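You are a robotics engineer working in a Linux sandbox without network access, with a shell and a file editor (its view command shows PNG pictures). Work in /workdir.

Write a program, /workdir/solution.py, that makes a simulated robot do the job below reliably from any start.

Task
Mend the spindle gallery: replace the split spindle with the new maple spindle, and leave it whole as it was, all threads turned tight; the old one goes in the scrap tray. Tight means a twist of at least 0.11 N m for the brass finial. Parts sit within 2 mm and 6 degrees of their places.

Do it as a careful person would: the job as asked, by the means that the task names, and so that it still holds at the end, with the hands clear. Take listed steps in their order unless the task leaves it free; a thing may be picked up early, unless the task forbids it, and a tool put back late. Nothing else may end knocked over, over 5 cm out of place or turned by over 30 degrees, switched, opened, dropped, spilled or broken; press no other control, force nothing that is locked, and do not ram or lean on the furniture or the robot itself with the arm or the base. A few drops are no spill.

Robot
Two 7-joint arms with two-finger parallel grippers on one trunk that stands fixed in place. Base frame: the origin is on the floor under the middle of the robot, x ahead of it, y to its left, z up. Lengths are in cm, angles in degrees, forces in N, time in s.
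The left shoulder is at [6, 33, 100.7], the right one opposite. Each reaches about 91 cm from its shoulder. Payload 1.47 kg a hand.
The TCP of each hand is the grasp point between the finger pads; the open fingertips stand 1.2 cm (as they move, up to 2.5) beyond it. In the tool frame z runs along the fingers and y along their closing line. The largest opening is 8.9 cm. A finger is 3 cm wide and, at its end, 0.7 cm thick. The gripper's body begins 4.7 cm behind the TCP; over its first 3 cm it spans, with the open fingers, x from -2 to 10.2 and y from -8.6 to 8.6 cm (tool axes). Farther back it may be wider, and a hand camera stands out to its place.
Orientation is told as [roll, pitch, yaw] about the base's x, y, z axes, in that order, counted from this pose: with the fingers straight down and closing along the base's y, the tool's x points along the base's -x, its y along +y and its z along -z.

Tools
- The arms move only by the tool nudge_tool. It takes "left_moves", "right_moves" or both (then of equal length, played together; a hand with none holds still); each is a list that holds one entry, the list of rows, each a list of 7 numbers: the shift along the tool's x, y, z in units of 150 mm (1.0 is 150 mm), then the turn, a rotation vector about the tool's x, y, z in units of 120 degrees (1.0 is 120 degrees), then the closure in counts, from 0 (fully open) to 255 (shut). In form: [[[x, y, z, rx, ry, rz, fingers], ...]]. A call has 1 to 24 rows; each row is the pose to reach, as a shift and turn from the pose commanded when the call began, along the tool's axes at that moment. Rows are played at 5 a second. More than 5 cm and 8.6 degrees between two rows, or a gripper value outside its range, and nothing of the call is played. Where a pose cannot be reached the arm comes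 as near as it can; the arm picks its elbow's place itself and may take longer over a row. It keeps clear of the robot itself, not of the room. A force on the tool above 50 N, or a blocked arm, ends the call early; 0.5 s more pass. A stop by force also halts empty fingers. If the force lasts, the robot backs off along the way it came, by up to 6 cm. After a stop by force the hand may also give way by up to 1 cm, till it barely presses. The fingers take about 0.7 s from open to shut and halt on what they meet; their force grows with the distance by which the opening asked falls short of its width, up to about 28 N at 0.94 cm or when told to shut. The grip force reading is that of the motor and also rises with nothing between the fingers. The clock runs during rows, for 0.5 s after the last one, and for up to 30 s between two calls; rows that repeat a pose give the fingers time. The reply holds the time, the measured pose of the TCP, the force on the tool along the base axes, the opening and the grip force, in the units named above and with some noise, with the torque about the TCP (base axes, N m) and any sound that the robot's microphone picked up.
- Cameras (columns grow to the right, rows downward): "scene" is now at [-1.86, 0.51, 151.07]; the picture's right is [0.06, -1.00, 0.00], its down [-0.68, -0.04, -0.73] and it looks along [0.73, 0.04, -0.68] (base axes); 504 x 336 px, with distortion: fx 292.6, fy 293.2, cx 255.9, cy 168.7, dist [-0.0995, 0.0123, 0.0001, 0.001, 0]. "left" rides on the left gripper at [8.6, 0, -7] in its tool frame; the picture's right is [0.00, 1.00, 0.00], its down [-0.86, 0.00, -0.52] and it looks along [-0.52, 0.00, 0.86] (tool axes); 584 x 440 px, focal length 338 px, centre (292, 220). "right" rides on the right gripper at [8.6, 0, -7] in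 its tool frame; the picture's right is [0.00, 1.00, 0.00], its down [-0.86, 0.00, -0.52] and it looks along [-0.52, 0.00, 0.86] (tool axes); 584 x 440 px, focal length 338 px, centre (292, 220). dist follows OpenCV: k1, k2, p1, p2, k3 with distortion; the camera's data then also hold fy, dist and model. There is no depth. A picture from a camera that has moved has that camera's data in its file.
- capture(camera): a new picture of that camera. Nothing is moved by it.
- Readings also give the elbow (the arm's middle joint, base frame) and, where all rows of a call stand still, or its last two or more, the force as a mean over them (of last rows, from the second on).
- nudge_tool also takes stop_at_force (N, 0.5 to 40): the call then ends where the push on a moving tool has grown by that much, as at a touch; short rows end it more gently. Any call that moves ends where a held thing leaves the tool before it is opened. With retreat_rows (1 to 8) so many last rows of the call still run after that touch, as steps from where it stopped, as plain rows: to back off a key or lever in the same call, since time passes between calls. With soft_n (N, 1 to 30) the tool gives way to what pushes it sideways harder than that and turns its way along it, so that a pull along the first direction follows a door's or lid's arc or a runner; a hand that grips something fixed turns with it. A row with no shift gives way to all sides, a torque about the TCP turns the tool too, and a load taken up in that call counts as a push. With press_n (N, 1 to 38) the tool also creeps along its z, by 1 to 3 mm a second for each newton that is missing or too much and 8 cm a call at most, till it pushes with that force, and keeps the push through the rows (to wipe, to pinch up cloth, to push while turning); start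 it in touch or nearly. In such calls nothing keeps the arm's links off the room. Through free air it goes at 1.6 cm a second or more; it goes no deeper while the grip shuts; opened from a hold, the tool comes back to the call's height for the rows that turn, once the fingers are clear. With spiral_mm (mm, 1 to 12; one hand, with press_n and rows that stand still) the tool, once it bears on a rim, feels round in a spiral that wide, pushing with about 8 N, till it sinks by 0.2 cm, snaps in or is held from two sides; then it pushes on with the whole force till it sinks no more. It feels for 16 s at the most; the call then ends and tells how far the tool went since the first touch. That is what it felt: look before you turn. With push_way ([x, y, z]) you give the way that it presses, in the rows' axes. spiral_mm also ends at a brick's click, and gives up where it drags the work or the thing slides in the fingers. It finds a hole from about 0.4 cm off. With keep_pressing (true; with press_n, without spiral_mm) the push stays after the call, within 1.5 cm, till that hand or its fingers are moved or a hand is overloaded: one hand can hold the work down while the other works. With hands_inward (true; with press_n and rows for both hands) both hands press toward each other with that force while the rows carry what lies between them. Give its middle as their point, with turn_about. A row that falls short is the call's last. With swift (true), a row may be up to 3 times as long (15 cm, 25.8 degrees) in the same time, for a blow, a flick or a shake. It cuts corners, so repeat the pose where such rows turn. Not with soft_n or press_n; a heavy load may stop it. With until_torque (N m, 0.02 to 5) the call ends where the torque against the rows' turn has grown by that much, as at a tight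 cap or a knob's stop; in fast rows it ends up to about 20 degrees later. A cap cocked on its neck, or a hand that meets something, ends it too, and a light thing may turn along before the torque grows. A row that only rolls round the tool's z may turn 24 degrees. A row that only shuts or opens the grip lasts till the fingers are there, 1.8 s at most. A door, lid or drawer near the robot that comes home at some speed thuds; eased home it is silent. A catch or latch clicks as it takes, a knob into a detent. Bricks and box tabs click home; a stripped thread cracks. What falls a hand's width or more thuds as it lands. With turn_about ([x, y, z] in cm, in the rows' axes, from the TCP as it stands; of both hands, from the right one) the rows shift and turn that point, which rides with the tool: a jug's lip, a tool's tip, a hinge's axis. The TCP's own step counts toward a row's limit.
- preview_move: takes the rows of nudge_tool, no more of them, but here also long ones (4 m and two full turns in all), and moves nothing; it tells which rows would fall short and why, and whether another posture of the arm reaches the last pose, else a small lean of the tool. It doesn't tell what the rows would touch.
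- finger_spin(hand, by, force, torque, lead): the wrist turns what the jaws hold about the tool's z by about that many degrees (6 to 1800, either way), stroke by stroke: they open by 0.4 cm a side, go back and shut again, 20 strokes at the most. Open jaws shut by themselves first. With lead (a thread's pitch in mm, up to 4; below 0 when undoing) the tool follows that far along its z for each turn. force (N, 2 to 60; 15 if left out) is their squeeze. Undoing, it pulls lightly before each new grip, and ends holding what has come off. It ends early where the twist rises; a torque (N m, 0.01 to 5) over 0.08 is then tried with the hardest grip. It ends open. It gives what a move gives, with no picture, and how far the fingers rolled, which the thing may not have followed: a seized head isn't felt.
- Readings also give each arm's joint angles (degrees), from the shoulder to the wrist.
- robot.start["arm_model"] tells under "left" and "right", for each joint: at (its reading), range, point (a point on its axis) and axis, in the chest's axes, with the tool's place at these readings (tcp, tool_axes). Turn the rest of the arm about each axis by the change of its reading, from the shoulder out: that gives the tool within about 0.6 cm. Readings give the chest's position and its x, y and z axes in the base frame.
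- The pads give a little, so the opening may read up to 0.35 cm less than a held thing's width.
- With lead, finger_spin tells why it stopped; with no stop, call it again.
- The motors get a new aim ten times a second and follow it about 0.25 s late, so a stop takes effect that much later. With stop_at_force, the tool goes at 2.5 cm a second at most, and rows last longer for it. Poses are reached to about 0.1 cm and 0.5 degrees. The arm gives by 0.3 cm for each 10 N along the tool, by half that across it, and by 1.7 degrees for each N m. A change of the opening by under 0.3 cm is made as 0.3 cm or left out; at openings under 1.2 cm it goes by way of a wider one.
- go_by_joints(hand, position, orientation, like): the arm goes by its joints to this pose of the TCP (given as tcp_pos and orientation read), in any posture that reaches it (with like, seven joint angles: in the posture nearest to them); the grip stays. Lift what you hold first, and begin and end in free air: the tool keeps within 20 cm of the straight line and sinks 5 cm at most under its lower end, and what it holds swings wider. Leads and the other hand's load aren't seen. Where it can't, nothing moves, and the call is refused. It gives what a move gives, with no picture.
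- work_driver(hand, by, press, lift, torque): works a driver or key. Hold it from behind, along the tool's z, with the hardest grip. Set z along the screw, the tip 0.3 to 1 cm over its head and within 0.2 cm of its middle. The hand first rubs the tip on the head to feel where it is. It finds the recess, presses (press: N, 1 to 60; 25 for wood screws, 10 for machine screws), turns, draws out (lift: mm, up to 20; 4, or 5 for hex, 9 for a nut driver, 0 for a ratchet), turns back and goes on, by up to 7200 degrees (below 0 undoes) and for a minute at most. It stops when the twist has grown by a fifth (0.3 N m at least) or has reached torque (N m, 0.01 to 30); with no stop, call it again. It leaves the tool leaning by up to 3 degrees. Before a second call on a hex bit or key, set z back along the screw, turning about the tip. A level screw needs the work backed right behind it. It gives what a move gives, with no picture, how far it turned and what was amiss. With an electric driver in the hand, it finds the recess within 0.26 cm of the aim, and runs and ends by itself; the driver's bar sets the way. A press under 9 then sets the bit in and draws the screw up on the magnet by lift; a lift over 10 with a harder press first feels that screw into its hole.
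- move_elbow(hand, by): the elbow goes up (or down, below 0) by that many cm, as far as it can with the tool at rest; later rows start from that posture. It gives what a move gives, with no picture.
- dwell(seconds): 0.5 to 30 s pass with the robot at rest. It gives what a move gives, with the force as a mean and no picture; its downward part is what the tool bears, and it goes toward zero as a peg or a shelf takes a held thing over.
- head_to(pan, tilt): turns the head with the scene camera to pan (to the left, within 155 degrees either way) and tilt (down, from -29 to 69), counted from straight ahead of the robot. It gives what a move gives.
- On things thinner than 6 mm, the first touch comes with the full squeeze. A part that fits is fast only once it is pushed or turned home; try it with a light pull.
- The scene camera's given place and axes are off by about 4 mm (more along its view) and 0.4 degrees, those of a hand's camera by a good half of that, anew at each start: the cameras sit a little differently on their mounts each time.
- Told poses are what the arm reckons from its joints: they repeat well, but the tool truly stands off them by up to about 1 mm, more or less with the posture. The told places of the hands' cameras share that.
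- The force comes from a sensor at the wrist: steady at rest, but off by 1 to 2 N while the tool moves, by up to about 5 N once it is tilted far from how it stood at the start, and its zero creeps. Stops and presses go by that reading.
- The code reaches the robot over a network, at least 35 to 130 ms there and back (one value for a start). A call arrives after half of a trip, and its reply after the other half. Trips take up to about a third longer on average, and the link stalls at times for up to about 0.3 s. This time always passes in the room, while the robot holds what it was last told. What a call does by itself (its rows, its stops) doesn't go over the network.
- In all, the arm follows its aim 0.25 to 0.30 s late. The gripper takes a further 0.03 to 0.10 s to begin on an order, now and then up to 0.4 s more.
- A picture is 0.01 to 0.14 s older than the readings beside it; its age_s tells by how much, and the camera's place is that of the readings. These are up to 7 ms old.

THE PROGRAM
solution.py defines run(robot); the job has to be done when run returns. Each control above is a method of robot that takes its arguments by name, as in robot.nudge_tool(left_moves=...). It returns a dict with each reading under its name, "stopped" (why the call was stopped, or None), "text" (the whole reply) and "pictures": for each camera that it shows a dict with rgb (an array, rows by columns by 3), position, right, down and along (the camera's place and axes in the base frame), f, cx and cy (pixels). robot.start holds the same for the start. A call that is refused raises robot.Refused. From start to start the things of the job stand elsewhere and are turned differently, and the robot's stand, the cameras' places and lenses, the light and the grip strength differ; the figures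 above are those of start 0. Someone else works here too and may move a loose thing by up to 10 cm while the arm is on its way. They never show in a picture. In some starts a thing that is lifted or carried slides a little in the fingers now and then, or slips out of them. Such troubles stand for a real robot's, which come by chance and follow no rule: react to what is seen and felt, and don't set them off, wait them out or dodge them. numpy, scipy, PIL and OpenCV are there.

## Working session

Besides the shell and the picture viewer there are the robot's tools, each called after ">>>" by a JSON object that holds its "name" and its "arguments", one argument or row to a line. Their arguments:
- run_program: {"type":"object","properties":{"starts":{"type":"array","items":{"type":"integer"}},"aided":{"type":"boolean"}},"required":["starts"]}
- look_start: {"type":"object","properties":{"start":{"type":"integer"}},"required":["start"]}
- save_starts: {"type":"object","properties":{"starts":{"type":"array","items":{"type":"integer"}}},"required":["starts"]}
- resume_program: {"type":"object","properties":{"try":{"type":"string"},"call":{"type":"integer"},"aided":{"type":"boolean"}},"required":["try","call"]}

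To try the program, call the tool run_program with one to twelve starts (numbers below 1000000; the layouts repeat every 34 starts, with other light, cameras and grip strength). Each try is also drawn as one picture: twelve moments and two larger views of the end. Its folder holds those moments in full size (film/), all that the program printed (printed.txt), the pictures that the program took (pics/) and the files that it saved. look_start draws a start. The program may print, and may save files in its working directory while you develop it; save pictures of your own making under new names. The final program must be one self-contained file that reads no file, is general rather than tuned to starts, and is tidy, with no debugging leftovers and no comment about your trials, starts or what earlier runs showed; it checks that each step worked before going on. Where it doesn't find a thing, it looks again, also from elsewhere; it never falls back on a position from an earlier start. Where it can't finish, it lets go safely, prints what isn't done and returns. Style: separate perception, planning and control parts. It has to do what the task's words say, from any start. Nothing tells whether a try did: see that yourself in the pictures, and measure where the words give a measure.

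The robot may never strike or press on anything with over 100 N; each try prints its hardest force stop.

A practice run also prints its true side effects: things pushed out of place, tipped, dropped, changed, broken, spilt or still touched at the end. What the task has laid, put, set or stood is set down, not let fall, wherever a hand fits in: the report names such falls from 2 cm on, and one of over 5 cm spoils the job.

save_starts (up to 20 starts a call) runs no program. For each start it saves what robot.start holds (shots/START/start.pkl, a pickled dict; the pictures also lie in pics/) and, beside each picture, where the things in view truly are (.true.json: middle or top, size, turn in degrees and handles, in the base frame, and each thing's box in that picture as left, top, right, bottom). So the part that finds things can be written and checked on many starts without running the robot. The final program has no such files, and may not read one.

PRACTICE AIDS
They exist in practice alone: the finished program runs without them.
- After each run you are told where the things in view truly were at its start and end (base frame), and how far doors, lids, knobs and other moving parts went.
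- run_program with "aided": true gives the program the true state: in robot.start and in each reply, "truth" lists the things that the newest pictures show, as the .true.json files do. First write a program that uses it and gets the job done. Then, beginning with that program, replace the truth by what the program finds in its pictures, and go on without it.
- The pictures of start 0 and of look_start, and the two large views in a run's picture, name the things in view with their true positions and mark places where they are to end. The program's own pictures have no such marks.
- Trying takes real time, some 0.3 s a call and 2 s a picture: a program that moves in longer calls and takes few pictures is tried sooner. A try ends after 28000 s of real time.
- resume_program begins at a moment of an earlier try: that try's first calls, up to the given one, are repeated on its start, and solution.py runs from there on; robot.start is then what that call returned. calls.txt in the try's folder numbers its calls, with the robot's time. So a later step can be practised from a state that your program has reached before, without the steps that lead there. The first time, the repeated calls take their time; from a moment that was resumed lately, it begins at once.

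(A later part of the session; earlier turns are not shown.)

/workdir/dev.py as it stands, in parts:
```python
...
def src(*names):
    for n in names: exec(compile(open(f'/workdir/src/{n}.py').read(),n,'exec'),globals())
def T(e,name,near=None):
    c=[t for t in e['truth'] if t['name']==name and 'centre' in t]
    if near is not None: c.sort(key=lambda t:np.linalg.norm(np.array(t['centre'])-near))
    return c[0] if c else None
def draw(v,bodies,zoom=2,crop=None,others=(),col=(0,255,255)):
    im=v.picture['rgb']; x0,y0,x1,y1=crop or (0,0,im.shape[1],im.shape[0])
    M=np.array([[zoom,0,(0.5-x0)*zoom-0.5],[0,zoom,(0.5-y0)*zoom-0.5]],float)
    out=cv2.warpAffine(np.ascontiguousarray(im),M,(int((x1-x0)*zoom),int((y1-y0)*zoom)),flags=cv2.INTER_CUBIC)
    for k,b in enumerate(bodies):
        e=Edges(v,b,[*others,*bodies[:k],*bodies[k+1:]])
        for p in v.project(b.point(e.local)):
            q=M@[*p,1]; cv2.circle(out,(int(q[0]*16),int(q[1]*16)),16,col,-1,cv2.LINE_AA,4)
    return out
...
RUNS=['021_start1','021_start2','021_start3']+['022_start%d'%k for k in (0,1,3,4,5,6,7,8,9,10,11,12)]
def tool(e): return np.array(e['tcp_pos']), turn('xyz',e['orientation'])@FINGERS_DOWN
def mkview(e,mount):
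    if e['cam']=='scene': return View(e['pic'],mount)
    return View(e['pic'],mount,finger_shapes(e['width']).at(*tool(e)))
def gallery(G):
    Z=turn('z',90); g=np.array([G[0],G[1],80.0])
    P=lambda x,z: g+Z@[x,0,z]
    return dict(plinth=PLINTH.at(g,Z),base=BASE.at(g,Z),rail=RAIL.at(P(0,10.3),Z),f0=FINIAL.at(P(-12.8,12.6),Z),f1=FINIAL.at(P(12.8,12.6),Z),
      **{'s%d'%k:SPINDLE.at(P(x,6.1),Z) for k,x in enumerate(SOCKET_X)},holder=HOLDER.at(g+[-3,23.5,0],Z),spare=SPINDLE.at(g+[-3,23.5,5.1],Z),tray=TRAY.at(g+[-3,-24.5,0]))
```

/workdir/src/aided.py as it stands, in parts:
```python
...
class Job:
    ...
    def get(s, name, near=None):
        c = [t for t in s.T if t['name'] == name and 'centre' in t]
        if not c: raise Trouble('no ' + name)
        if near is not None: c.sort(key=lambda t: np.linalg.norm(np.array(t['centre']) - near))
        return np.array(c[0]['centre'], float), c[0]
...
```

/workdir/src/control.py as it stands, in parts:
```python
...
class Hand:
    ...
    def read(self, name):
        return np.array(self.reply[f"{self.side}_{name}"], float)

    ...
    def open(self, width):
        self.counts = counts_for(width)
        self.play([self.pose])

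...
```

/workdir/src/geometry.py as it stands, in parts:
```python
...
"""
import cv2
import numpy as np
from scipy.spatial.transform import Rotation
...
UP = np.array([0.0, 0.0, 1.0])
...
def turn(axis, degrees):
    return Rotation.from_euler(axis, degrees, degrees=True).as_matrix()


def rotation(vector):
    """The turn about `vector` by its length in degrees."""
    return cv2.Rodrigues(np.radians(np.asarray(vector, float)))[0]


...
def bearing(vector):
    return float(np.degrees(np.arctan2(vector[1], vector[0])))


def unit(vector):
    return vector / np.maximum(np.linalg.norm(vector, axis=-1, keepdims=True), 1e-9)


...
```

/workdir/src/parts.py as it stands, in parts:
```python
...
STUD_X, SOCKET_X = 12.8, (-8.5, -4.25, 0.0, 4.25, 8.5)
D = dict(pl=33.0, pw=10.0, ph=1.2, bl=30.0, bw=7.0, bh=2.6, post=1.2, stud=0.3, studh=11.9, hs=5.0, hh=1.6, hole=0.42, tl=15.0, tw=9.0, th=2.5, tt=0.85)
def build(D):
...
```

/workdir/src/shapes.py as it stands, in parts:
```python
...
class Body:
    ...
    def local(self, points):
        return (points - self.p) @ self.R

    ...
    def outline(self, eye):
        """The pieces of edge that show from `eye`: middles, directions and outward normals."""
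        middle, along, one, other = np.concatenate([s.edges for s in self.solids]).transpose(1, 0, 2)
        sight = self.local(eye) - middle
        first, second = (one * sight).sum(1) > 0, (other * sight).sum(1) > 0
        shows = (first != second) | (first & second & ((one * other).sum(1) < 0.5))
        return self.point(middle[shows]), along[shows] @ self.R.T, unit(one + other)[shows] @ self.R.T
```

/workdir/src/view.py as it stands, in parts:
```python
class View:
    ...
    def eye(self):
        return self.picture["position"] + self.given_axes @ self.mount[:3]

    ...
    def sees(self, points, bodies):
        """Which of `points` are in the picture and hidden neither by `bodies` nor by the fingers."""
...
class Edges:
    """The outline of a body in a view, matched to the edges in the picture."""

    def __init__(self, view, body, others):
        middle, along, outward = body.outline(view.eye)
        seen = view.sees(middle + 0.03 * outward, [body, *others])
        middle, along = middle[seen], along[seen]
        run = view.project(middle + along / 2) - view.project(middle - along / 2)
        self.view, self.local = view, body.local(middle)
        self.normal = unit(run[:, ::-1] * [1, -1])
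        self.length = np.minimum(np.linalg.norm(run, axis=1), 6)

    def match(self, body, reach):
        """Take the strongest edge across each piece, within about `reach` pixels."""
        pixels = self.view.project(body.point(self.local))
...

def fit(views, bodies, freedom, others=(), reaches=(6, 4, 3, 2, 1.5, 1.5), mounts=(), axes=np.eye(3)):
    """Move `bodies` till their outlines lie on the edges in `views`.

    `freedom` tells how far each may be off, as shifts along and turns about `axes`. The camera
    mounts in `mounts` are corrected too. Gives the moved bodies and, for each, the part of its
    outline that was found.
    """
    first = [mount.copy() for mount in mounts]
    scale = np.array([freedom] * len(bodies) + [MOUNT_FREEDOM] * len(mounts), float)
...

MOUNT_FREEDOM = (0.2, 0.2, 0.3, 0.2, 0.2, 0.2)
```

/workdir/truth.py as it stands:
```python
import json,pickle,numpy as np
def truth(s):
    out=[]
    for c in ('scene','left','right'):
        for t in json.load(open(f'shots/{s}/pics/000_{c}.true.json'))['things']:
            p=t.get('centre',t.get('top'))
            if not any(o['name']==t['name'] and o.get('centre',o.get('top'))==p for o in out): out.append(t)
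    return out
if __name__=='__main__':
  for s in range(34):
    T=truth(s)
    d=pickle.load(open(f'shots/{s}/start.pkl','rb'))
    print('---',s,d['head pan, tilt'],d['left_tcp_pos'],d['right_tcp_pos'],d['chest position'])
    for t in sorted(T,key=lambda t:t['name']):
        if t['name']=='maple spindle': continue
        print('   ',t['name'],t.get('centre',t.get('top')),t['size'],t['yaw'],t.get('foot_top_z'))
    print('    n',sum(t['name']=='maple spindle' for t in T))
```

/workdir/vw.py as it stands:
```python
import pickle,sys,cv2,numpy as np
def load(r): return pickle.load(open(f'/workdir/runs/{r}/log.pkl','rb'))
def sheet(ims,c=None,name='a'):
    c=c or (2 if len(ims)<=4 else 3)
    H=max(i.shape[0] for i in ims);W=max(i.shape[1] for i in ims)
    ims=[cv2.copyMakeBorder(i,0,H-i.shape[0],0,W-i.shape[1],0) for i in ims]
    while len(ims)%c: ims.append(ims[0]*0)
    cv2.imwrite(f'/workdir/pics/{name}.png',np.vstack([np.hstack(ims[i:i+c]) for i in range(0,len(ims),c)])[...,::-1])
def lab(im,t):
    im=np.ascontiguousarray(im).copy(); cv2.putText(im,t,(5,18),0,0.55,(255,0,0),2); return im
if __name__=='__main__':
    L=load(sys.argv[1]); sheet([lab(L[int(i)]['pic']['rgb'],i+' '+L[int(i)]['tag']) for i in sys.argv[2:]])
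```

```bash
cd /workdir; python3 - <<'E'
s=open('src/view.py').read()
a=s.index('def fit(')
s=s[:a]+'''MOUNT_FREEDOM = (0.2, 0.2, 0.3, 0.2, 0.2, 0.2)


def fit(views, bodies, freedom, others=(), reach=6, axes=np.eye(3), mount=None):
    """Move `bodies` as one till their outlines lie on the edges in `views`.

    `freedom` tells how far they may be off, as shifts along and turns about `axes`, and `reach`
    how many pixels that may be. A `mount` that is given is corrected as well. Gives the moved
    bodies and the share of their outline that was found.
    """
    scale = np.r_[freedom, MOUNT_FREEDOM if mount is not None else np.zeros(6)]
    free, x = np.flatnonzero(scale), np.zeros(12)
    mount = np.zeros(6) if mount is None else mount
    first, pivot = mount.copy(), bodies[0].p

    def moved(x):
        step = x * scale
        mount[:] = first + step[6:]
        spin = rotation(axes @ step[3:6])
        return [body.at(pivot + axes @ step[:3] + spin @ (body.p - pivot), spin @ body.R) for body in bodies]

    def misses(x):
        lead = moved(x)[0]
        return np.concatenate([edges.misses(lead) for edges in outlines])

    for stage, reach in enumerate(np.geomspace(reach, 1.5, 6)):
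        now = moved(x)
        if stage % 2 == 0:
            outlines = [edges for edges in (Edges(view, now, others) for view in views) if len(edges.local)]
            if not outlines:
                return now, 0.0
        for edges in outlines:
            edges.match(now[0], reach)
        length = np.concatenate([edges.length for edges in outlines])
        strength = np.concatenate([edges.strength for edges in outlines])
        miss, step, width = misses(x), np.zeros(len(free)), 0.4 * reach
        slopes = np.array([(misses(x + 0.01 * np.eye(12)[k]) - miss) / 0.01 for k in free]).T
        for _ in range(6):
            weight = length / 6 * (strength * width / (width ** 2 + (miss + slopes @ step) ** 2)) ** 2
            step = -np.linalg.solve(slopes.T @ (slopes * weight[:, None]) + np.eye(len(free)),
                                    slopes.T @ (weight * miss) + x[free])
        x[free] += step
    found = length * np.clip(2.5 * strength - 0.3, 0, 1) * np.exp(-0.5 * misses(x) ** 2)
    return moved(x), found.sum() / (length.sum() + 10)
'''
s=s.replace('''    """The outline of a body in a view, matched to the edges in the picture."""

    def __init__(self, view, body, others):
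        middle, along, outward = body.outline(view.eye)
        seen = view.sees(middle + 0.03 * outward, [body, *others])
''','''    """The outline of some bodies in a view, kept in the axes of the first."""

    def __init__(self, view, bodies, others):
        middle, along, outward = map(np.concatenate, zip(*(body.outline(view.eye) for body in bodies)))
        seen = view.sees(middle + 0.03 * outward, [*bodies, *others])
''').replace("view, body.local(middle)","view, bodies[0].local(middle)")
open('src/view.py','w').write(s)
s=open('dev.py').read()
s=s.replace("e=Edges(v,b,","e=Edges(v,[b],")
open('dev.py','w').write(s)
s=open('src/parts.py').read()
s=s.replace("pl=33.0, pw=10.0, ph=1.2","pl=33.0, pw=10.0, ph=1.25").replace("hh=1.6","hh=1.3").replace("tl=15.0, tw=9.0, th=2.5","tl=14.7, tw=8.7, th=2.4")
open('src/parts.py','w').write(s)
E
cat > z.py <<'E'
from dev import *
src('geometry','shapes','view','parts'); from dev import *
rng=np.random.default_rng(0)
cal={};res=[]
for r in RUNS:
    L=load(r); G=T(L[0],'gallery rail')['centre']; W=gallery(G)
    for cam,f in (('right','f0'),('left','f1')):
        m=np.zeros(6); E=[e for e in L if e['cam']==cam and e['tag'] in('overview','survey')]
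        V=[mkview(e,m) for e in E]
        if not V: continue
        names=[f,'base','rail']+['s%d'%k for k in range(5)]
        d=rng.normal(0,0.1,3)
        B,s=fit(V,[W[n].at(W[n].p+d) for n in names],(0.5,0.5,0.5,0,0,1),[W['plinth'],W['f1']] if f=='f0' else [W['plinth']],mount=m,reach=8)
        err=B[0].p-W[f].p; cal[r,cam]=m.copy()
        out=[]
        for e in L:
            if e['cam']==cam and e['tag'] in('finial free','finial lifted'):
                p,R=tool(e); t=T(e,'brass finial',p)
                if t is None: continue
                b,s2=fit([mkview(e,m)],[FINIAL.at(np.array(t['centre'])-[0,0,0.12])],(0.2,0.2,0.3,0,0,0),reach=4)
                out+=[R.T@(b[0].p-p),R.T@(np.array(t['centre'])-[0,0,0.12]-p),round(s2,2)]
        print(r[4:],cam[0],m,round(s,2),'err',err,round(bearing(B[0].R[:,0])-90,2),*out[3:])
        res.append(np.r_[m,err])
print(np.mean(res,0),np.std(res,0))
pickle.dump(cal,open('cal.pkl','wb'))
E
time python3 z.py
```

```text
start1 r [ 0.12  0.05 -0.02 -0.02 -0.23 -0.23] 0.79 err [ 0.01 -0.07 -0.1 ] 0.05 [0.11 0.05 1.39] [ 0.08 -0.01  1.32] 0.72
start1 l [ 0.33  0.02  0.09  0.08 -0.05  0.24] 0.76 err [0.1  0.08 0.03] 0.06 [ 0.03 -0.02  1.43] [-0.05  0.09  1.36] 0.71
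start2 r [ 0.   -0.14  0.5  -0.05  0.16  0.25] 0.81 err [ 0.03  0.02 -0.02] -0.03 [-0.02 -0.09  1.1 ] [ 0.05 -0.04  1.13] 0.47
start2 l [-0.21 -0.07 -0.25 -0.04  0.14  0.21] 0.81 err [-0.1   0.03 -0.05] 0.1 [ 0.05 -0.06  1.51] [ 0.08 -0.02  1.49] 0.69
start3 r [ 0.3   0.17 -0.17  0.13 -0.09  0.14] 0.84 err [-0.03 -0.05 -0.08] 0.05 [0.12 0.01 1.37] [0.08 0.04 1.32] 0.72
start3 l [-0.26  0.    0.19  0.01  0.   -0.03] 0.81 err [-0.03 -0.09 -0.07] 0.08 [ 0.22 -0.01  1.42] [ 0.13 -0.14  1.31] 0.73
start0 r [-0.26  0.06  0.03  0.13  0.    0.06] 0.81 err [-0.04 -0.09 -0.11] 0.01 [-0.09  0.    1.72] [ 0.01 -0.07  1.58] 0.68
start0 l [-0.03 -0.1   0.02  0.1   0.09 -0.02] 0.85 err [-0.01 -0.07 -0.03] 0.27 [0.07 0.09 1.37] [-0.02 -0.01  1.29] 0.75
start1 r [ 0.1   0.06 -0.04 -0.06 -0.19 -0.21] 0.78 err [ 0.   -0.06 -0.06] 0.03 [-0.01  0.04  1.43] [-0.07  0.02  1.37] 0.75
start1 l [ 0.36 -0.03  0.13  0.05 -0.1   0.21] 0.75 err [ 0.1   0.01 -0.03] -0.03 [-0.07  0.02  1.64] [-0.16  0.1   1.68] 0.47
start3 r [ 0.32  0.2  -0.18  0.16 -0.1   0.08] 0.84 err [-0.03 -0.05 -0.06] 0.1 [0.13 0.05 1.34] [ 0.09 -0.01  1.32] 0.73
start3 l [-0.27  0.05  0.12  0.03 -0.01 -0.02] 0.81 err [-0.03 -0.12 -0.01] -0.09 [0.08 0.   1.29] [-0.04 -0.08  1.31] 0.71
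start4 r [ 0.07  0.04  0.23  0.   -0.22  0.19] 0.74 err [ 0.01 -0.05 -0.07] -0.32 [ 0.01 -0.07  1.36] [ 0.04 -0.14  1.31] 0.69
start4 l [-0.05  0.07  0.41 -0.02 -0.01  0.03] 0.82 err [-0.21  0.01 -0.03] 0.03 [0.01 0.06 1.31] [ 0.07 -0.01  1.24] 0.72
start5 l [ 0.01  0.06  0.3  -0.14  0.03 -0.27] 0.76 err [-0.07  0.02 -0.06] -0.06 [-0.2   0.07  1.66] [-0.04  0.08  1.49] 0.71 [-0.14 -0.1   1.28] [-0.14 -0.06  1.33] 0.46 [-0.17 -0.03  1.41] [-0.06  0.05  1.25] 0.74
start6 r [-0.17 -0.2  -0.01 -0.05  0.21  0.06] 0.8 err [-0.03  0.02 -0.05] 0.01 [0.   0.01 1.43] [0.   0.06 1.34] 0.75
start6 l [ 0.02  0.1   0.63  0.16 -0.17 -0.1 ] 0.81 err [-0.02 -0.11 -0.  ] -0.02 [-0.04  0.08  1.39] [-0.06 -0.02  1.37] 0.74
start7 r [ 0.26  0.09 -0.12  0.18 -0.14  0.08] 0.82 err [-0.02 -0.06 -0.13] -0.06 [-0.03  0.05  1.47] [-0.02  0.06  1.42] 0.74
start7 l [ 0.22  0.12  0.09  0.04 -0.11  0.2 ] 0.77 err [-0.02 -0.07 -0.01] 0.02 [0.07 0.01 1.28] [0.02 0.05 1.25] 0.7
start8 r [-0.22 -0.07  0.52 -0.24 -0.1  -0.27] 0.77 err [-0.    0.1  -0.03] 0.31 [-0.   -0.06  1.39] [-0.05  0.02  1.31] 0.73
start8 l [-0.17 -0.09  0.   -0.08 -0.11  0.04] 0.76 err [-0.02 -0.19 -0.08] -0.25 [-0.15  0.1   1.44] [-0.08  0.03  1.24] 0.72
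start9 r [ 0.09  0.23  0.32 -0.1   0.11 -0.1 ] 0.82 err [-0.04 -0.05 -0.04] 0.1 [0.08 0.01 1.62] [0.12 0.03 1.57] 0.68
start9 l [-0.03 -0.13  0.03 -0.1  -0.19  0.02] 0.81 err [ 0.01 -0.05 -0.  ] 0.4 [0.01 0.05 1.39] [-0.03  0.04  1.37] 0.72
start10 r [ 0.07  0.1   0.31  0.09 -0.14  0.06] 0.79 err [-0.05 -0.05 -0.14] -0.09 [-0.05  0.04  1.33] [0.   0.05 1.34] 0.5
start10 l [-0.11  0.19  0.38  0.35 -0.07 -0.24] 0.81 err [-0.04 -0.12 -0.05] 0.43 [0.11 0.13 1.46] [ 0.04 -0.01  1.42] 0.74
start11 r [ 0.17 -0.05 -0.18 -0.07  0.39  0.26] 0.81 err [-0.05  0.   -0.09] -0.22 [ 0.02 -0.03  1.5 ] [-0.    0.    1.37] 0.71
start11 l [-0.22  0.12 -0.26  0.19 -0.11  0.08] 0.85 err [-0.04 -0.12  0.03] -0.24 [-0.02  0.15  1.18] [ 0.03 -0.03  1.25] 0.74
start12 r [-0.09  0.23  0.48 -0.07 -0.11  0.11] 0.78 err [ 0.03  0.1  -0.13] 0.1 [ 0.13 -0.02  1.52] [0.04 0.11 1.39] 0.71
start12 l [ 0.15  0.08 -0.25 -0.13  0.19 -0.16] 0.82 err [-0.   -0.   -0.09] -0.03 [ 0.01 -0.11  1.43] [ 0.08 -0.02  1.38] 0.73
[ 0.02  0.04  0.11  0.02 -0.03  0.02 -0.02 -0.04 -0.05] [0.19 0.11 0.25 0.12 0.14 0.16 0.05 0.07 0.04]
real	0m19.363s
user	0m19.249s
sys	0m0.284s
```

```bash
cd /workdir; cat > z.py <<'E'
from dev import *
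src('geometry','shapes','view','parts'); from dev import *
ims=[]
def warm(rgb):
    x=cv2.GaussianBlur(rgb.astype(np.float32),(0,0),0.8)+10
    return np.log(x[...,0]/x[...,2])
for r in ('022_start0','022_start5','022_start8','022_start10'):
    L=load(r)
    e=[e for e in L if e['tag']=='overview'][-1]
    for x in (L[0],e):
        rgb=x['pic']['rgb']; w=warm(rgb)
        ims+=[cv2.resize(rgb,(450,330)),cv2.resize(cv2.applyColorMap(np.clip((w+0.5)*128,0,255).astype(np.uint8),cv2.COLORMAP_TURBO)[...,::-1],(450,330))]
sheet(ims,4)
E
python3 z.py
```

```text
(no output)
```

View /workdir/pics/a.png

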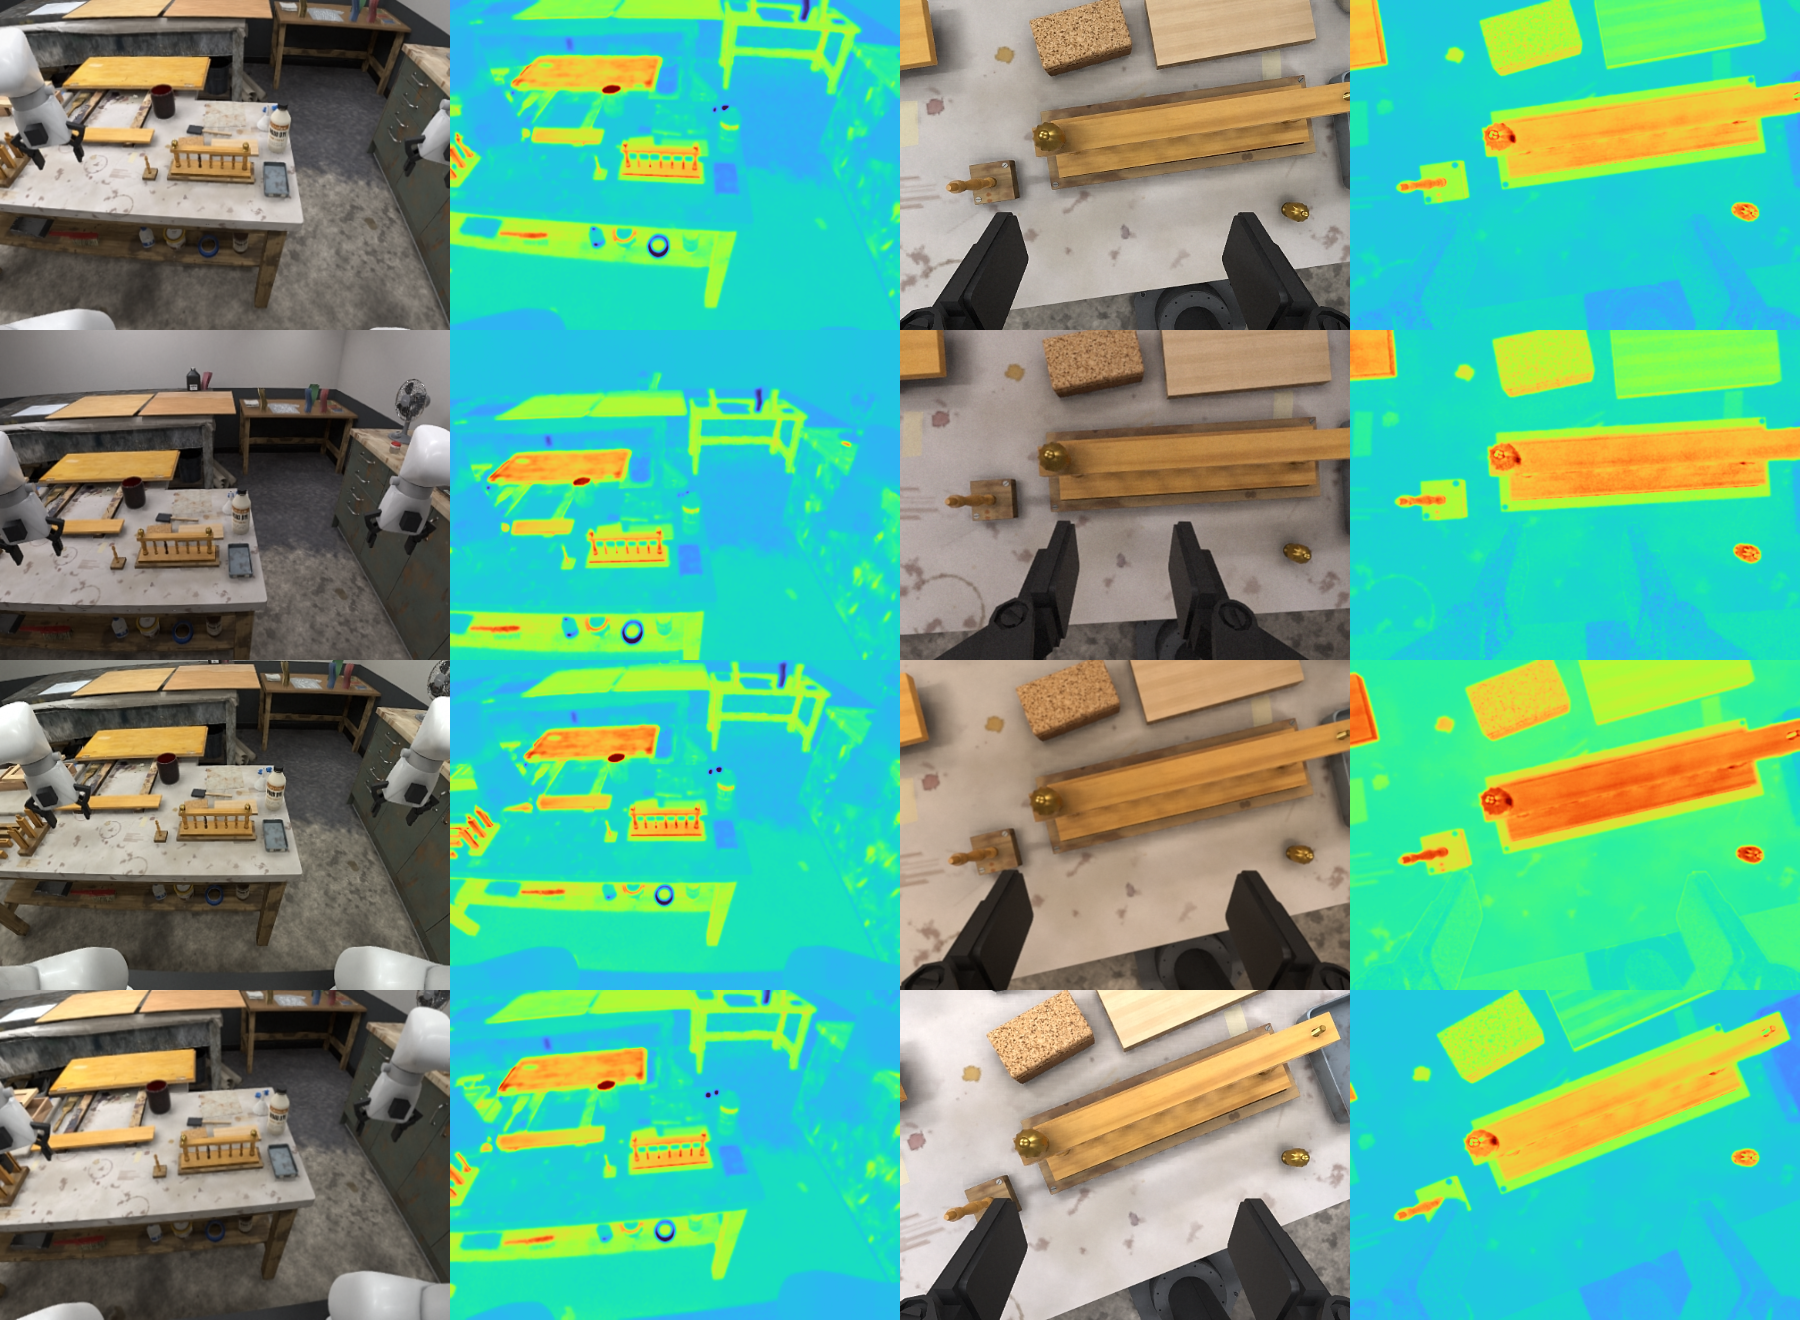

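```bash
cd /workdir; cat > src/shapes.py <<'E'


class Solid:
    """A solid about the z axis: turned to `profile` (height, radius), or square-cut with `half` sides."""

    def __init__(self, profile, at=(0, 0), half=None):
        self.heights, self.radii = np.array(profile, float).T
        self.at, self.half = np.array([*at, 0.0]), half
        if half is None:
            angles = np.linspace(0, 2 * np.pi, 28, endpoint=False)
            ring = np.c_[np.cos(angles), np.sin(angles)]
        else:
            ring = np.array([[1, 1], [-1, 1], [-1, -1], [1, -1]]) * half
        self.rings = np.array([[(*(r * corner), z) for corner in ring] for z, r in profile]) + self.at
        self.low, self.high = self.rings.min(axis=(0, 1)), self.rings.max(axis=(0, 1))

    @cached_property
    def edges(self):
        """Short pieces of all edges: middle, direction and the normals of the two faces that meet."""
        ends = self.rings[[0, -1]] * [0, 0, 1] + self.at
        grid = np.concatenate([ends[:1], self.rings, ends[1:]])
        beside = np.roll(grid, -1, axis=1)
        faces = unit(np.cross(beside[1:] - grid[:-1], grid[1:] - beside[:-1]))
        rims = np.stack([grid[1:-1], beside[1:-1], faces[:-1], faces[1:]], axis=2)
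        ribs = np.stack([grid[1:-2], grid[2:-1], faces[1:-1], np.roll(faces, 1, axis=1)[1:-1]], axis=2)
        pieces = []
        for start, end, one, other in [*rims.reshape(-1, 4, 3), *ribs.reshape(-1, 4, 3)]:
            count = int(np.ceil(np.linalg.norm(end - start) / (0.2 if self.half is None else 0.4)))
            pieces += [(start + (end - start) * (k + 0.5) / count, (end - start) / count, one, other)
                       for k in range(count)]
        return np.array(pieces)

    @cached_property
    def cloud(self):
        """Points on the surface, a few millimetres apart."""
        points = np.concatenate([self.rings.reshape(-1, 3), self.edges[:, 0]])
        return points[np.unique((points / 0.45).round(), axis=0, return_index=True)[1]]

    def holds(self, points, margin):
        result = np.all((points > self.low - margin) & (points < self.high + margin), axis=-1)
        if self.half is None:
            x, y, z = (points[result] - self.at).T
            result[result] = np.hypot(x, y) < np.interp(z, self.heights, self.radii) + margin
        return result


def block(length, width, bottom, top, at=(0, 0)):
    return Solid([(bottom, 1), (top, 1)], at, (length / 2, width / 2))


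def disc(radius, height, at=(0, 0)):
    return Solid([(height - 0.005, radius), (height + 0.005, radius)], at)


class Body:
    """Solids that are fixed to each other, at a place `p` with axes `R`."""

    def __init__(self, solids, p=(0, 0, 0), R=np.eye(3)):
        self.solids, self.p, self.R = solids, np.array(p, float), R

    def at(self, p, R=None):
        return Body(self.solids, p, self.R if R is None else R)

    def within(self, frame):
        """This body in the axes of `frame`."""
        return self.at((self.p - frame.p) @ frame.R, frame.R.T @ self.R)

    def riding(self, frame):
        """This body, given in the axes of `frame`, in those that `frame` is given in."""
        return self.at(frame.p + frame.R @ self.p, frame.R @ self.R)

    def point(self, local):
        return np.asarray(local, float) @ self.R.T + self.p

    def local(self, points):
        return (points - self.p) @ self.R

    def cloud(self):
        return self.point(np.concatenate([solid.cloud for solid in self.solids]))

    def holds(self, points, margin=0.0):
        local = self.local(points)
        return np.any([solid.holds(local, margin) for solid in self.solids], axis=0)

    def outline(self, eye):
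        """The pieces of edge that may show from `eye`: middles, directions and outward normals."""
        middle, along, one, other = np.concatenate([s.edges for s in self.solids]).transpose(1, 0, 2)
        sight = self.local(eye) - middle
        first, second = (one * sight).sum(1) > 0, (other * sight).sum(1) > 0
        shows = (first != second) | (first & second & ((one * other).sum(1) < 0.5))
        return self.point(middle[shows]), along[shows] @ self.R.T, unit(one + other)[shows] @ self.R.T
E
cat > src/parts.py <<'E'


# --------------------------------------------------------------------------------------
# The shapes of the parts and of the hands
# --------------------------------------------------------------------------------------

def both_ends(profile):
    return [(-z, r) for z, r in profile[:0:-1]] + profile


# The gallery's axes: x along it, y toward the robot, z up from the bench.
BENCH_HEIGHT = 80.0
STUDS, SOCKETS = (-12.8, 12.8), (-8.5, -4.25, 0.0, 4.25, 8.5)
BASE_TOP, STUD_TOP, TRAY_FLOOR = 2.6, 11.9, 0.4
SPINDLE_SEAT, RAIL_SEAT, FINIAL_SEAT, SPARE_SEAT = 6.1, 10.3, 12.6, 5.1
FINIAL_FOOT, FINIAL_BORE, PITCH = 1.63, 0.3, 0.1

POST = [(2.6, 1.2), (3.2, 1.2), (3.8, 0.7), (6.1, 1.1), (8.4, 0.7), (9.0, 1.2), (9.6, 1.2)]
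STUD = [(9.6, 0.3), (STUD_TOP - 0.1, 0.3), (STUD_TOP, 0.22)]
BASE = Body([block(30, 7, 0.6, BASE_TOP)] + [Solid(profile, (x, 0)) for profile in (POST, STUD) for x in STUDS])
PLINTH = Body([block(33, 10, 0, 1.25)])
HOLDER = Body([block(5, 5, 0, 1.3)])
TRAY = Body([block(14.6, 8.6, 0, TRAY_FLOOR)] + [block(14.6, 0.3, 0, 2.4, (0, y)) for y in (-4.2, 4.2)]
            + [block(0.3, 8.6, 0, 2.4, (x, 0)) for x in (-7.2, 7.2)])
RAIL = Body([block(29.2, 2.6, -0.7, 0.7)] + [disc(0.42, z, (x, 0)) for x in STUDS for z in (-0.7, 0.7)])
SPINDLE = Body([Solid(both_ends([(0, 0.6), (0.5, 0.62), (2.2, 0.4), (2.46, 0.55), (2.68, 0.45), (2.92, 0.65),
                                 (3.5, 0.65), (3.51, 0.37), (4.15, 0.37), (4.4, 0.22)]))])
FINIAL = Body([Solid([(-FINIAL_FOOT, 0.97), (-1.35, 0.97), (-1.17, 0.67), (-0.9, 0.67), (-0.56, 1.12),
                      (0.57, 1.12), (0.8, 0.92), (1.0, 0.56), (1.13, 0.3), (1.52, 0.38), (1.87, 0.02)])])

TIP = 2.52
HOUSING = [block(6.2, 10.6, -25, -4.7), block(3.8, 2.8, -9.9, -6.3, (8.8, 0)), block(4, 1.2, -13, -8, (5, 0)),
           block(3.6, 4, -11.5, -7.4, (-4.7, 0))]


@lru_cache
def fingers(width):
    """The two fingers with their links at an opening, in the tool's axes."""
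    tip = np.interp(width, [3.2, 4.3, 6.5, 8.9], [TIP, 2.42, 2.0, 1.25])
    spread = np.interp(width, [0, 4.3, 8.9], [5.2, 6.9, 8.6]) - width / 2
    pieces = [(3, 0, 0.7, 1.1, 0), (3, 0, 1.35, 4, 1.1), (2.6, 0, 1.8, 7.5, 4), (1.5, 1.8, 3.3, 8, 4.7),
              (1.5, 3.3, spread, 9, 5.7)]
    return Body([block(wide, outer - inner, tip - back, tip - front, (0, side * (width + inner + outer) / 2))
                 for side in (-1, 1) for wide, inner, outer, back, front in pieces])


def hand_shape(width):
    return Body(fingers(round(width, 1)).solids + HOUSING)
E
cat > src/view.py <<'E'


# --------------------------------------------------------------------------------------
# Perception
# --------------------------------------------------------------------------------------

COLOUR_AXES = np.array([[0.33, 0.33, 0.33], [0.7, 0, -0.7], [-0.7, 1.4, -0.7]], np.float32)
MOUNT_FREEDOM = (0.2, 0.2, 0.3, 0.2, 0.2, 0.2)


def sample(image, pixels):
    pixels = np.asarray(pixels, np.float32)
    return cv2.remap(image, pixels[..., 0], pixels[..., 1], cv2.INTER_LINEAR, borderMode=cv2.BORDER_REPLICATE)


def ramp(values, low, high):
    return np.clip((values - low) / (high - low), 0, 1)


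class Camera:
    """What has been learned of a camera: how it sits on its mount and how warm it shows the bench."""

    def __init__(self):
        self.mount, self.cast = np.zeros(6), None


class View:
    """A picture with its camera. `hand` is the body of the fingers that stand in it."""

    def __init__(self, picture, camera, hand=None):
        self.picture, self.mount = picture, camera.mount
        self.rgb = cv2.GaussianBlur(picture["rgb"].astype(np.float32), (0, 0), 0.6)
        self.size = np.array(self.rgb.shape[1::-1])
        self.given_axes = np.array([picture[k] for k in ("right", "down", "along")], float).T
        self.focal = np.array([picture["f"], picture.get("fy", picture["f"])])
        self.centre = np.array([picture["cx"], picture["cy"]]) - 0.5
        self.bend = picture.get("dist", (0, 0))[:2]
        self.clear = 1 - self.cover([hand] if hand else [], 5)
        self.clear[:2] = self.clear[-2:] = self.clear[:, :2] = self.clear[:, -2:] = 0
        light, warmth = self.rgb.mean(axis=2), np.log((self.rgb[..., 0] + 10) / (self.rgb[..., 2] + 10))
        if camera.cast is None:
            camera.cast = np.percentile(warmth[light > np.median(light)], 35)
        self.warmth, self.light = warmth - np.float32(camera.cast), light / np.float32(np.percentile(light, 80))

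    @property
    def eye(self):
        return self.picture["position"] + self.given_axes @ self.mount[:3]

    def project(self, points):
        local = (points - self.eye) @ self.given_axes @ rotation(self.mount[3:])
        flat = local[..., :2] / np.maximum(local[..., 2:], 0.01)
        r2 = np.minimum((flat ** 2).sum(-1, keepdims=True), 3)
        return flat * (1 + self.bend[0] * r2 + self.bend[1] * r2 ** 2) * self.focal + self.centre

    def cover(self, bodies, margin=0):
        """The mask of the pixels that `bodies` cover."""
        mask = np.zeros(self.rgb.shape[:2], np.uint8)
        for body in bodies:
            for solid in body.solids:
                rings = np.clip(self.project(body.point(solid.rings)), -3000, 3000).round().astype(np.int32)
                for pair in zip(rings, rings[1:]):
                    cv2.fillConvexPoly(mask, cv2.convexHull(np.concatenate(pair)), 1)
        return cv2.dilate(mask, np.ones((2 * margin + 1,) * 2, np.uint8))

    def sees(self, points, bodies):
        """Which of `points` are in the picture and hidden neither by `bodies` nor by the fingers."""
        columns, rows = np.clip(self.project(points), 0, self.size - 1).round().astype(int).T
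        seen = self.clear[rows, columns] > 0
        sight = self.eye - points[seen]
        steps = np.r_[0.06, np.arange(0.15, 3, 0.15), np.arange(3, 10, 0.35), np.arange(10, 26, 0.8)]
        steps = np.minimum(steps, np.linalg.norm(sight, axis=1, keepdims=True))
        path = points[seen, None] + unit(sight)[:, None] * steps[..., None]
        hidden = np.zeros(len(path), bool)
        for body in bodies:
            hidden[~hidden] = body.holds(path[~hidden]).any(axis=1)
        seen[seen] = ~hidden
        return seen


def golden(view):
    """How much each pixel looks like maple or brass."""
    return ramp(view.warmth, 0.5, 0.72)


def dark_brown(view):
    return ramp(view.warmth, 0.1, 0.25) * ramp(view.light, 0.5, 0.38)


def steel_blue(view):
    return ramp(view.warmth, -0.06, -0.16) * ramp(view.light, 0.12, 0.2)


def bare(view):
    return ramp(np.abs(view.warmth), 0.35, 0.25) * ramp(view.light, 0.5, 0.62)


def share(views, body, tone, others=()):
    """The mean of `tone` over what shows of `body`; 0 where next to nothing of it shows."""
    values = [np.zeros(3)]
    for view in views:
        points = body.cloud()
        points = points[view.sees(points + 0.1 * unit(view.eye - points), [body, *others])]
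        if len(points):
            pixels = view.project(points)[:, None]
            inner = sample(cv2.erode(view.cover([body]), np.ones((3, 3), np.uint8)), pixels.round()) > 0
            values.append(sample(tone(view), pixels)[inner])
    return float(np.concatenate(values).mean())


class Edges:
    """The outline of some bodies in a view, kept in the axes of the first."""

    def __init__(self, view, bodies, others):
        middle, along, outward = map(np.concatenate, zip(*(body.outline(view.eye) for body in bodies)))
        seen = view.sees(middle + 0.03 * outward, [*bodies, *others])
        middle, along = middle[seen], along[seen]
        run = view.project(middle + along / 2) - view.project(middle - along / 2)
        self.view, self.local = view, bodies[0].local(middle)
        self.normal = unit(run[:, ::-1] * [1, -1])
        self.length = np.minimum(np.linalg.norm(run, axis=1), 6)
        self.target = self.strength = None

    def match(self, body, reach):
        """Take the strongest edge in the picture across each piece, within about `reach` pixels."""
        pixels = self.view.project(body.point(self.local))
        steps = np.arange(-2 * reach - 2, 2 * reach + 2.1, 0.5)
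        across = pixels[:, None] + steps[:, None] * self.normal[:, None]
        aside = self.normal[:, None, ::-1] * [1.3, -1.3]
        colours = sum(sample(self.view.rgb, across + k * aside) for k in (-1, 0, 1)) / 3
        change = np.linalg.norm((colours[:, 3:] - colours[:, :-3]) @ COLOUR_AXES.T, axis=2)
        change /= colours.mean(axis=(1, 2))[:, None] + 40
        offsets = (steps[4:-1] + steps[1:-4]) / 2
        before, here, after = change[:, :-2], change[:, 1:-1], change[:, 2:]
        strength = here / (here + 0.08) * ((here >= before) & (here > after))
        pick = np.arange(len(here)), np.argmax(strength * np.exp(-0.5 * (offsets / reach) ** 2), axis=1)
        bend = np.minimum(before[pick] - 2 * here[pick] + after[pick], -1e-6)
        offset = offsets[pick[1]] + np.clip(0.25 * (before[pick] - after[pick]) / bend, -0.25, 0.25)
        self.target, self.strength = pixels + offset[:, None] * self.normal, strength[pick]

    def misses(self, body):
        return ((self.view.project(body.point(self.local)) - self.target) * self.normal).sum(1)


def fit(views, bodies, freedom, others=(), reach=6, axes=np.eye(3), mount=None):
    """Move `bodies` as one till their outlines lie on the edges in `views`.

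    `freedom` tells how far they may be off, as shifts along and turns about `axes`, and `reach`
    how many pixels that may be. A `mount` that is given is corrected as well. Gives the first
    body as it was moved and the share of the outline that was found.
    """
    scale = np.r_[freedom, MOUNT_FREEDOM if mount is not None else np.zeros(6)]
    free, x = np.flatnonzero(scale), np.zeros(12)
    mount = np.zeros(6) if mount is None else mount
    first, lead = mount.copy(), bodies[0]

    def moved(x):
        step = x * scale
        mount[:] = first + step[6:]
        return lead.at(lead.p + axes @ step[:3], rotation(axes @ step[3:6]) @ lead.R)

    def misses(x):
        now = moved(x)
        return np.concatenate([edges.misses(now) for edges in outlines])

    for stage, pixels in enumerate(np.geomspace(reach, 1.5, 6)):
        now = moved(x)
        if stage % 2 == 0:
            group = [body.within(lead).riding(now) for body in bodies]
            outlines = [edges for edges in (Edges(view, group, others) for view in views) if len(edges.local)]
            if not outlines:
                return now, 0.0
        for edges in outlines:
            edges.match(now, pixels)
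        length = np.concatenate([edges.length for edges in outlines])
        strength = np.concatenate([edges.strength for edges in outlines])
        miss, step, width = misses(x), np.zeros(len(free)), 0.4 * pixels
        slopes = np.array([(misses(x + 0.01 * np.eye(12)[k]) - miss) / 0.01 for k in free]).T
        for _ in range(6):
            weight = length / 6 * (strength * width / (width ** 2 + (miss + slopes @ step) ** 2)) ** 2
            step = -np.linalg.solve(slopes.T @ (slopes * weight[:, None]) + np.eye(len(free)),
                                    slopes.T @ (weight * miss) + x[free])
        x[free] += step
    found = length * ramp(strength, 0.12, 0.5) * np.exp(-0.5 * misses(x) ** 2)
    return moved(x), float(found.sum() / (length.sum() + 10))


class Map:
    """A grid over the bench about `middle`, on which a tone is seen from above."""

    def __init__(self, views, tone, middle, half, step, known=()):
        self.step = step
        xs, ys = (c + np.arange(-h, h + step / 2, step) for c, h in zip(middle, half))
        self.grid = np.stack(np.meshgrid(xs, ys, [0.0], indexing="ij"), axis=-1)[:, :, 0]
        self.layers = [(view, tone(view), (view.clear * (1 - view.cover(known, 2))).astype(np.float32))
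                       for view in views]
        self.levels = {}

    def level(self, z):
        if z not in self.levels:
            total, count = 0, 0
            for view, tone, shown in self.layers:
                pixels = view.project(self.grid + UP * z)
                weight = sample(shown, pixels)
                total, count = total + weight * sample(tone, pixels), count + weight
            self.levels[z] = total / np.maximum(count, 1)
        return self.levels[z]

    def match(self, bodies, heights, rim):
        """For each place: how well cuts through `bodies` at `heights` fill with the tone, and
        how free of it they are within `rim` around. The bodies stand about x = y = 0."""
        radius = max(np.abs(body.cloud()[:, :2]).max() for body in bodies) + 1.5 * rim
        ticks = np.arange(-int(radius / self.step), int(radius / self.step) + 1) * self.step
        patch = np.stack(np.meshgrid(ticks, ticks, [0.0], indexing="ij"), axis=-1)[:, :, 0]
        score = 0
        for z in heights:
            inside = np.any([body.holds(patch + UP * z, 0.01) for body in bodies], axis=0)
            gap = cv2.distanceTransform((~inside).astype(np.uint8), cv2.DIST_L2, 3) * self.step
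            around = (gap > 0.4 * rim) & (gap < 1.4 * rim)
            kernel = inside / max(inside.sum(), 1) - around / max(around.sum(), 1)
            score += cv2.filter2D(self.level(round(z, 1)), -1, kernel, borderType=cv2.BORDER_CONSTANT)
        return score / len(heights)

    def search(self, poses, heights, rim, count):
        """The `count` best places, each as its score and the lead body of one of the groups in `poses`."""
        scores = np.array([self.match(group, heights, rim) for group in poses])
        best, found = scores.max(axis=0), []
        for _ in range(count):
            cell = np.unravel_index(best.argmax(), best.shape)
            lead = poses[scores[(slice(None), *cell)].argmax()][0]
            found.append((float(best[cell]), lead.at(lead.p + self.grid[cell])))
            best[np.linalg.norm(self.grid - self.grid[cell], axis=2) < 3] = -1
        return found


def whole_gallery(base):
    seats = [(RAIL, 0, RAIL_SEAT)] + [(FINIAL, x, FINIAL_SEAT) for x in STUDS]
    seats += [(SPINDLE, x, SPINDLE_SEAT) for x in SOCKETS]
    return [base] + [shape.at((x, 0, z)).riding(base) for shape, x, z in seats]


def find_gallery(views, middle, half, yaws, bench):
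    """The base of the assembled gallery within `half` of `middle`, or None."""
    poses = [whole_gallery(BASE.at(UP * bench, turn("z", yaw))) for yaw in yaws]
    heights = bench + np.array([BASE_TOP - 0.1, SPINDLE_SEAT, RAIL_SEAT, FINIAL_SEAT])
    results = []
    for score, base in Map(views, golden, middle, half, 0.5).search(poses, heights, 1.5, 2):
        scale = views[0].focal[0] / np.linalg.norm(views[0].eye - base.p)
        base, found = fit(views, whole_gallery(base), (1, 1, 0.3, 0, 0, 3), [PLINTH.riding(base)], 0.7 * scale)
        results.append((score * found, base, score, found))
    score, base, *rest = max(results, key=lambda result: result[0])
    return base, [r[2:] for r in results]
E
python3 - <<'E'
s=open('/workdir/src/geometry.py').read()
s=s.replace('import cv2\n','from functools import cached_property, lru_cache\n\nimport cv2\n')
open('/workdir/src/geometry.py','w').write(s)
s=open('/workdir/dev.py').read()
a=s.index('def mkview')
s=s[:a]+'''def mkview(e,cam):
    if e['cam']=='scene': return View(e['pic'],cam)
    return View(e['pic'],cam,fingers(round(e['width'],1)).at(*tool(e)))
def gallery(G):
    Z=turn('z',90); g=np.array([G[0],G[1],80.0])
    P=lambda x,z: g+Z@[x,0,z]
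    return dict(plinth=PLINTH.at(g,Z),base=BASE.at(g,Z),rail=RAIL.at(P(0,10.3),Z),f0=FINIAL.at(P(-12.8,12.6),Z),f1=FINIAL.at(P(12.8,12.6),Z),
      **{'s%d'%k:SPINDLE.at(P(x,6.1),Z) for k,x in enumerate(SOCKETS)},holder=HOLDER.at(g+[-3,23.5,0],Z),spare=SPINDLE.at(g+[-3,23.5,5.1],Z),tray=TRAY.at(g+[-3,-24.5,0]))
'''
open('/workdir/dev.py','w').write(s)
E
cat > z.py <<'E'
from dev import *
src('geometry','shapes','parts','view'); from dev import *
from truth import truth
for r in RUNS[3:]:
    L=load(r); G=np.array(T(L[0],'gallery rail')['centre'])*[1,1,0]+[0,0,80]; t=time.time()
    b,s=find_gallery([mkview(L[0],Camera())],(62,0),(32,55),range(0,180,6),80.0); t=time.time()-t
    e=L[1]; b2,s2=find_gallery([mkview(e,Camera())],b.p,(4,4),bearing(b.R[:,0])+np.arange(-4,5,2),b.p[2])
    print(r[4:],'%.1fs'%t,b.p-G,round(bearing(b.R[:,0]),1),np.ravel(s),'|',b2.p-G,round(bearing(b2.R[:,0]),1),np.ravel(s2))
out=[]
for k in range(13,34):
    d=pickle.load(open(f'shots/{k}/start.pkl','rb')); G=[t for t in truth(k) if t['name']=='gallery rail']
    b,s=find_gallery([View(d['pictures']['scene'],Camera())],(62,0),(32,55),range(0,180,6),80.0)
    print(k,b.p-(G[0]['centre'] if G else 0)+[0,0,10.3],round(bearing(b.R[:,0]),1),np.ravel(s))
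E
time python3 z.py
```

```text
start0 1.1s [-0.16  0.44 -0.11] 90.2 [0.58 0.88 0.33 0.7 ] | [ 0.06  4.79 -0.09] 90.1 [0.09 0.64 0.09 0.66]
start1 1.1s [ 0.23 -1.23  0.02] 90.1 [0.62 0.9  0.37 0.72] | [ 0.1   2.56 -0.13] 89.8 [0.09 0.59 0.09 0.69]
start3 1.2s [-0.   -0.6  -0.23] 90.1 [0.61 0.9  0.36 0.71] | [-0.05  3.57 -0.29] 90.2 [0.09 0.62 0.09 0.7 ]
start4 1.0s [-1.   -0.13  0.  ] 90.0 [0.56 0.9  0.31 0.73] | [0.11 3.79 0.19] 89.9 [0.09 0.57 0.09 0.51]
start5 1.0s [-0.27  0.56 -0.07] 89.4 [0.59 0.89 0.31 0.7 ] | [0.09 1.7  0.25] 89.6 [0.09 0.64 0.09 0.66]
start6 1.0s [-1.06  0.49 -0.17] 90.0 [0.6  0.9  0.36 0.74] | [-0.17  4.46 -0.01] 90.0 [0.09 0.66 0.09 0.67]
start7 1.0s [-0.06  0.55 -0.15] 90.0 [0.63 0.89 0.37 0.7 ] | [-0.09  5.15 -0.25] 90.1 [0.09 0.69 0.09 0.31]
start8 1.0s [-0.04 -0.35  0.07] 90.7 [0.59 0.91 0.34 0.73] | [0.11 2.39 0.33] 90.1 [0.09 0.55 0.09 0.62]
start9 1.0s [0.09 0.09 0.08] 89.3 [0.6  0.89 0.33 0.72] | [0.14 1.38 0.29] 90.0 [0.09 0.67 0.09 0.74]
start10 1.0s [ 0.74 -0.05  0.3 ] 90.3 [0.61 0.88 0.35 0.7 ] | [0.02 3.8  0.15] 90.0 [0.1  0.62 0.09 0.69]
start11 1.0s [-0.35  0.36  0.06] 90.3 [0.58 0.9  0.35 0.74] | [-0.24  0.34 -0.21] 90.0 [0.09 0.69 0.09 0.83]
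start12 1.0s [-0.16 -0.22 -0.17] 89.7 [0.57 0.9  0.36 0.72] | [0.3  0.63 0.29] 90.2 [0.09 0.62 0.09 0.69]
13 [-0.94 -0.01 -0.27] 90.2 [0.53 0.87 0.36 0.72]
14 [-0.05 -0.95  0.01] 90.3 [0.43 0.75 0.3  0.67]
15 [-0.43 -0.21  0.27] 90.4 [0.61 0.89 0.37 0.69]
16 [ 0.26 -0.18  0.03] 90.2 [0.59 0.91 0.36 0.73]
17 [-0.05  0.23 -0.  ] 90.2 [0.46 0.81 0.33 0.69]
18 [-0.38 -0.43  0.02] 90.2 [0.59 0.91 0.34 0.73]
19 [ 0.43  0.21 -0.2 ] 89.9 [0.62 0.89 0.35 0.71]
20 [-0.13  0.64  0.19] 90.0 [0.6  0.88 0.33 0.72]
21 [ 1.48 -0.42  0.25] 90.2 [0.4  0.78 0.34 0.61]
22 [ 0.26 -0.12  0.03] 89.5 [0.6  0.9  0.35 0.75]
23 [ 0.5  -0.26  0.09] 90.1 [0.58 0.88 0.36 0.71]
24 [-0.52 -0.01 -0.17] 89.8 [0.51 0.84 0.35 0.73]
25 [ 0.5  -0.08 -0.06] 89.9 [0.59 0.89 0.35 0.75]
26 [-0.12 -0.    0.08] 90.1 [0.51 0.83 0.34 0.52]
27 [-0.11  0.11  0.1 ] 89.9 [0.52 0.85 0.38 0.73]
28 [ 0.13 -0.4   0.11] 90.1 [0.56 0.87 0.37 0.72]
29 [-0.53 -0.98 -0.26] 89.8 [0.57 0.88 0.35 0.74]
30 [ 0.17 -0.    0.14] 89.9 [0.62 0.9  0.36 0.73]
31 [0.4  0.47 0.11] 90.1 [0.55 0.88 0.37 0.74]
32 [ 0.31 -0.13  0.09] 90.1 [0.61 0.9  0.35 0.72]
33 [0.77 0.47 0.04] 90.7 [0.59 0.9  0.34 0.75]
real	0m41.247s
user	0m40.680s
sys	0m0.608s
```

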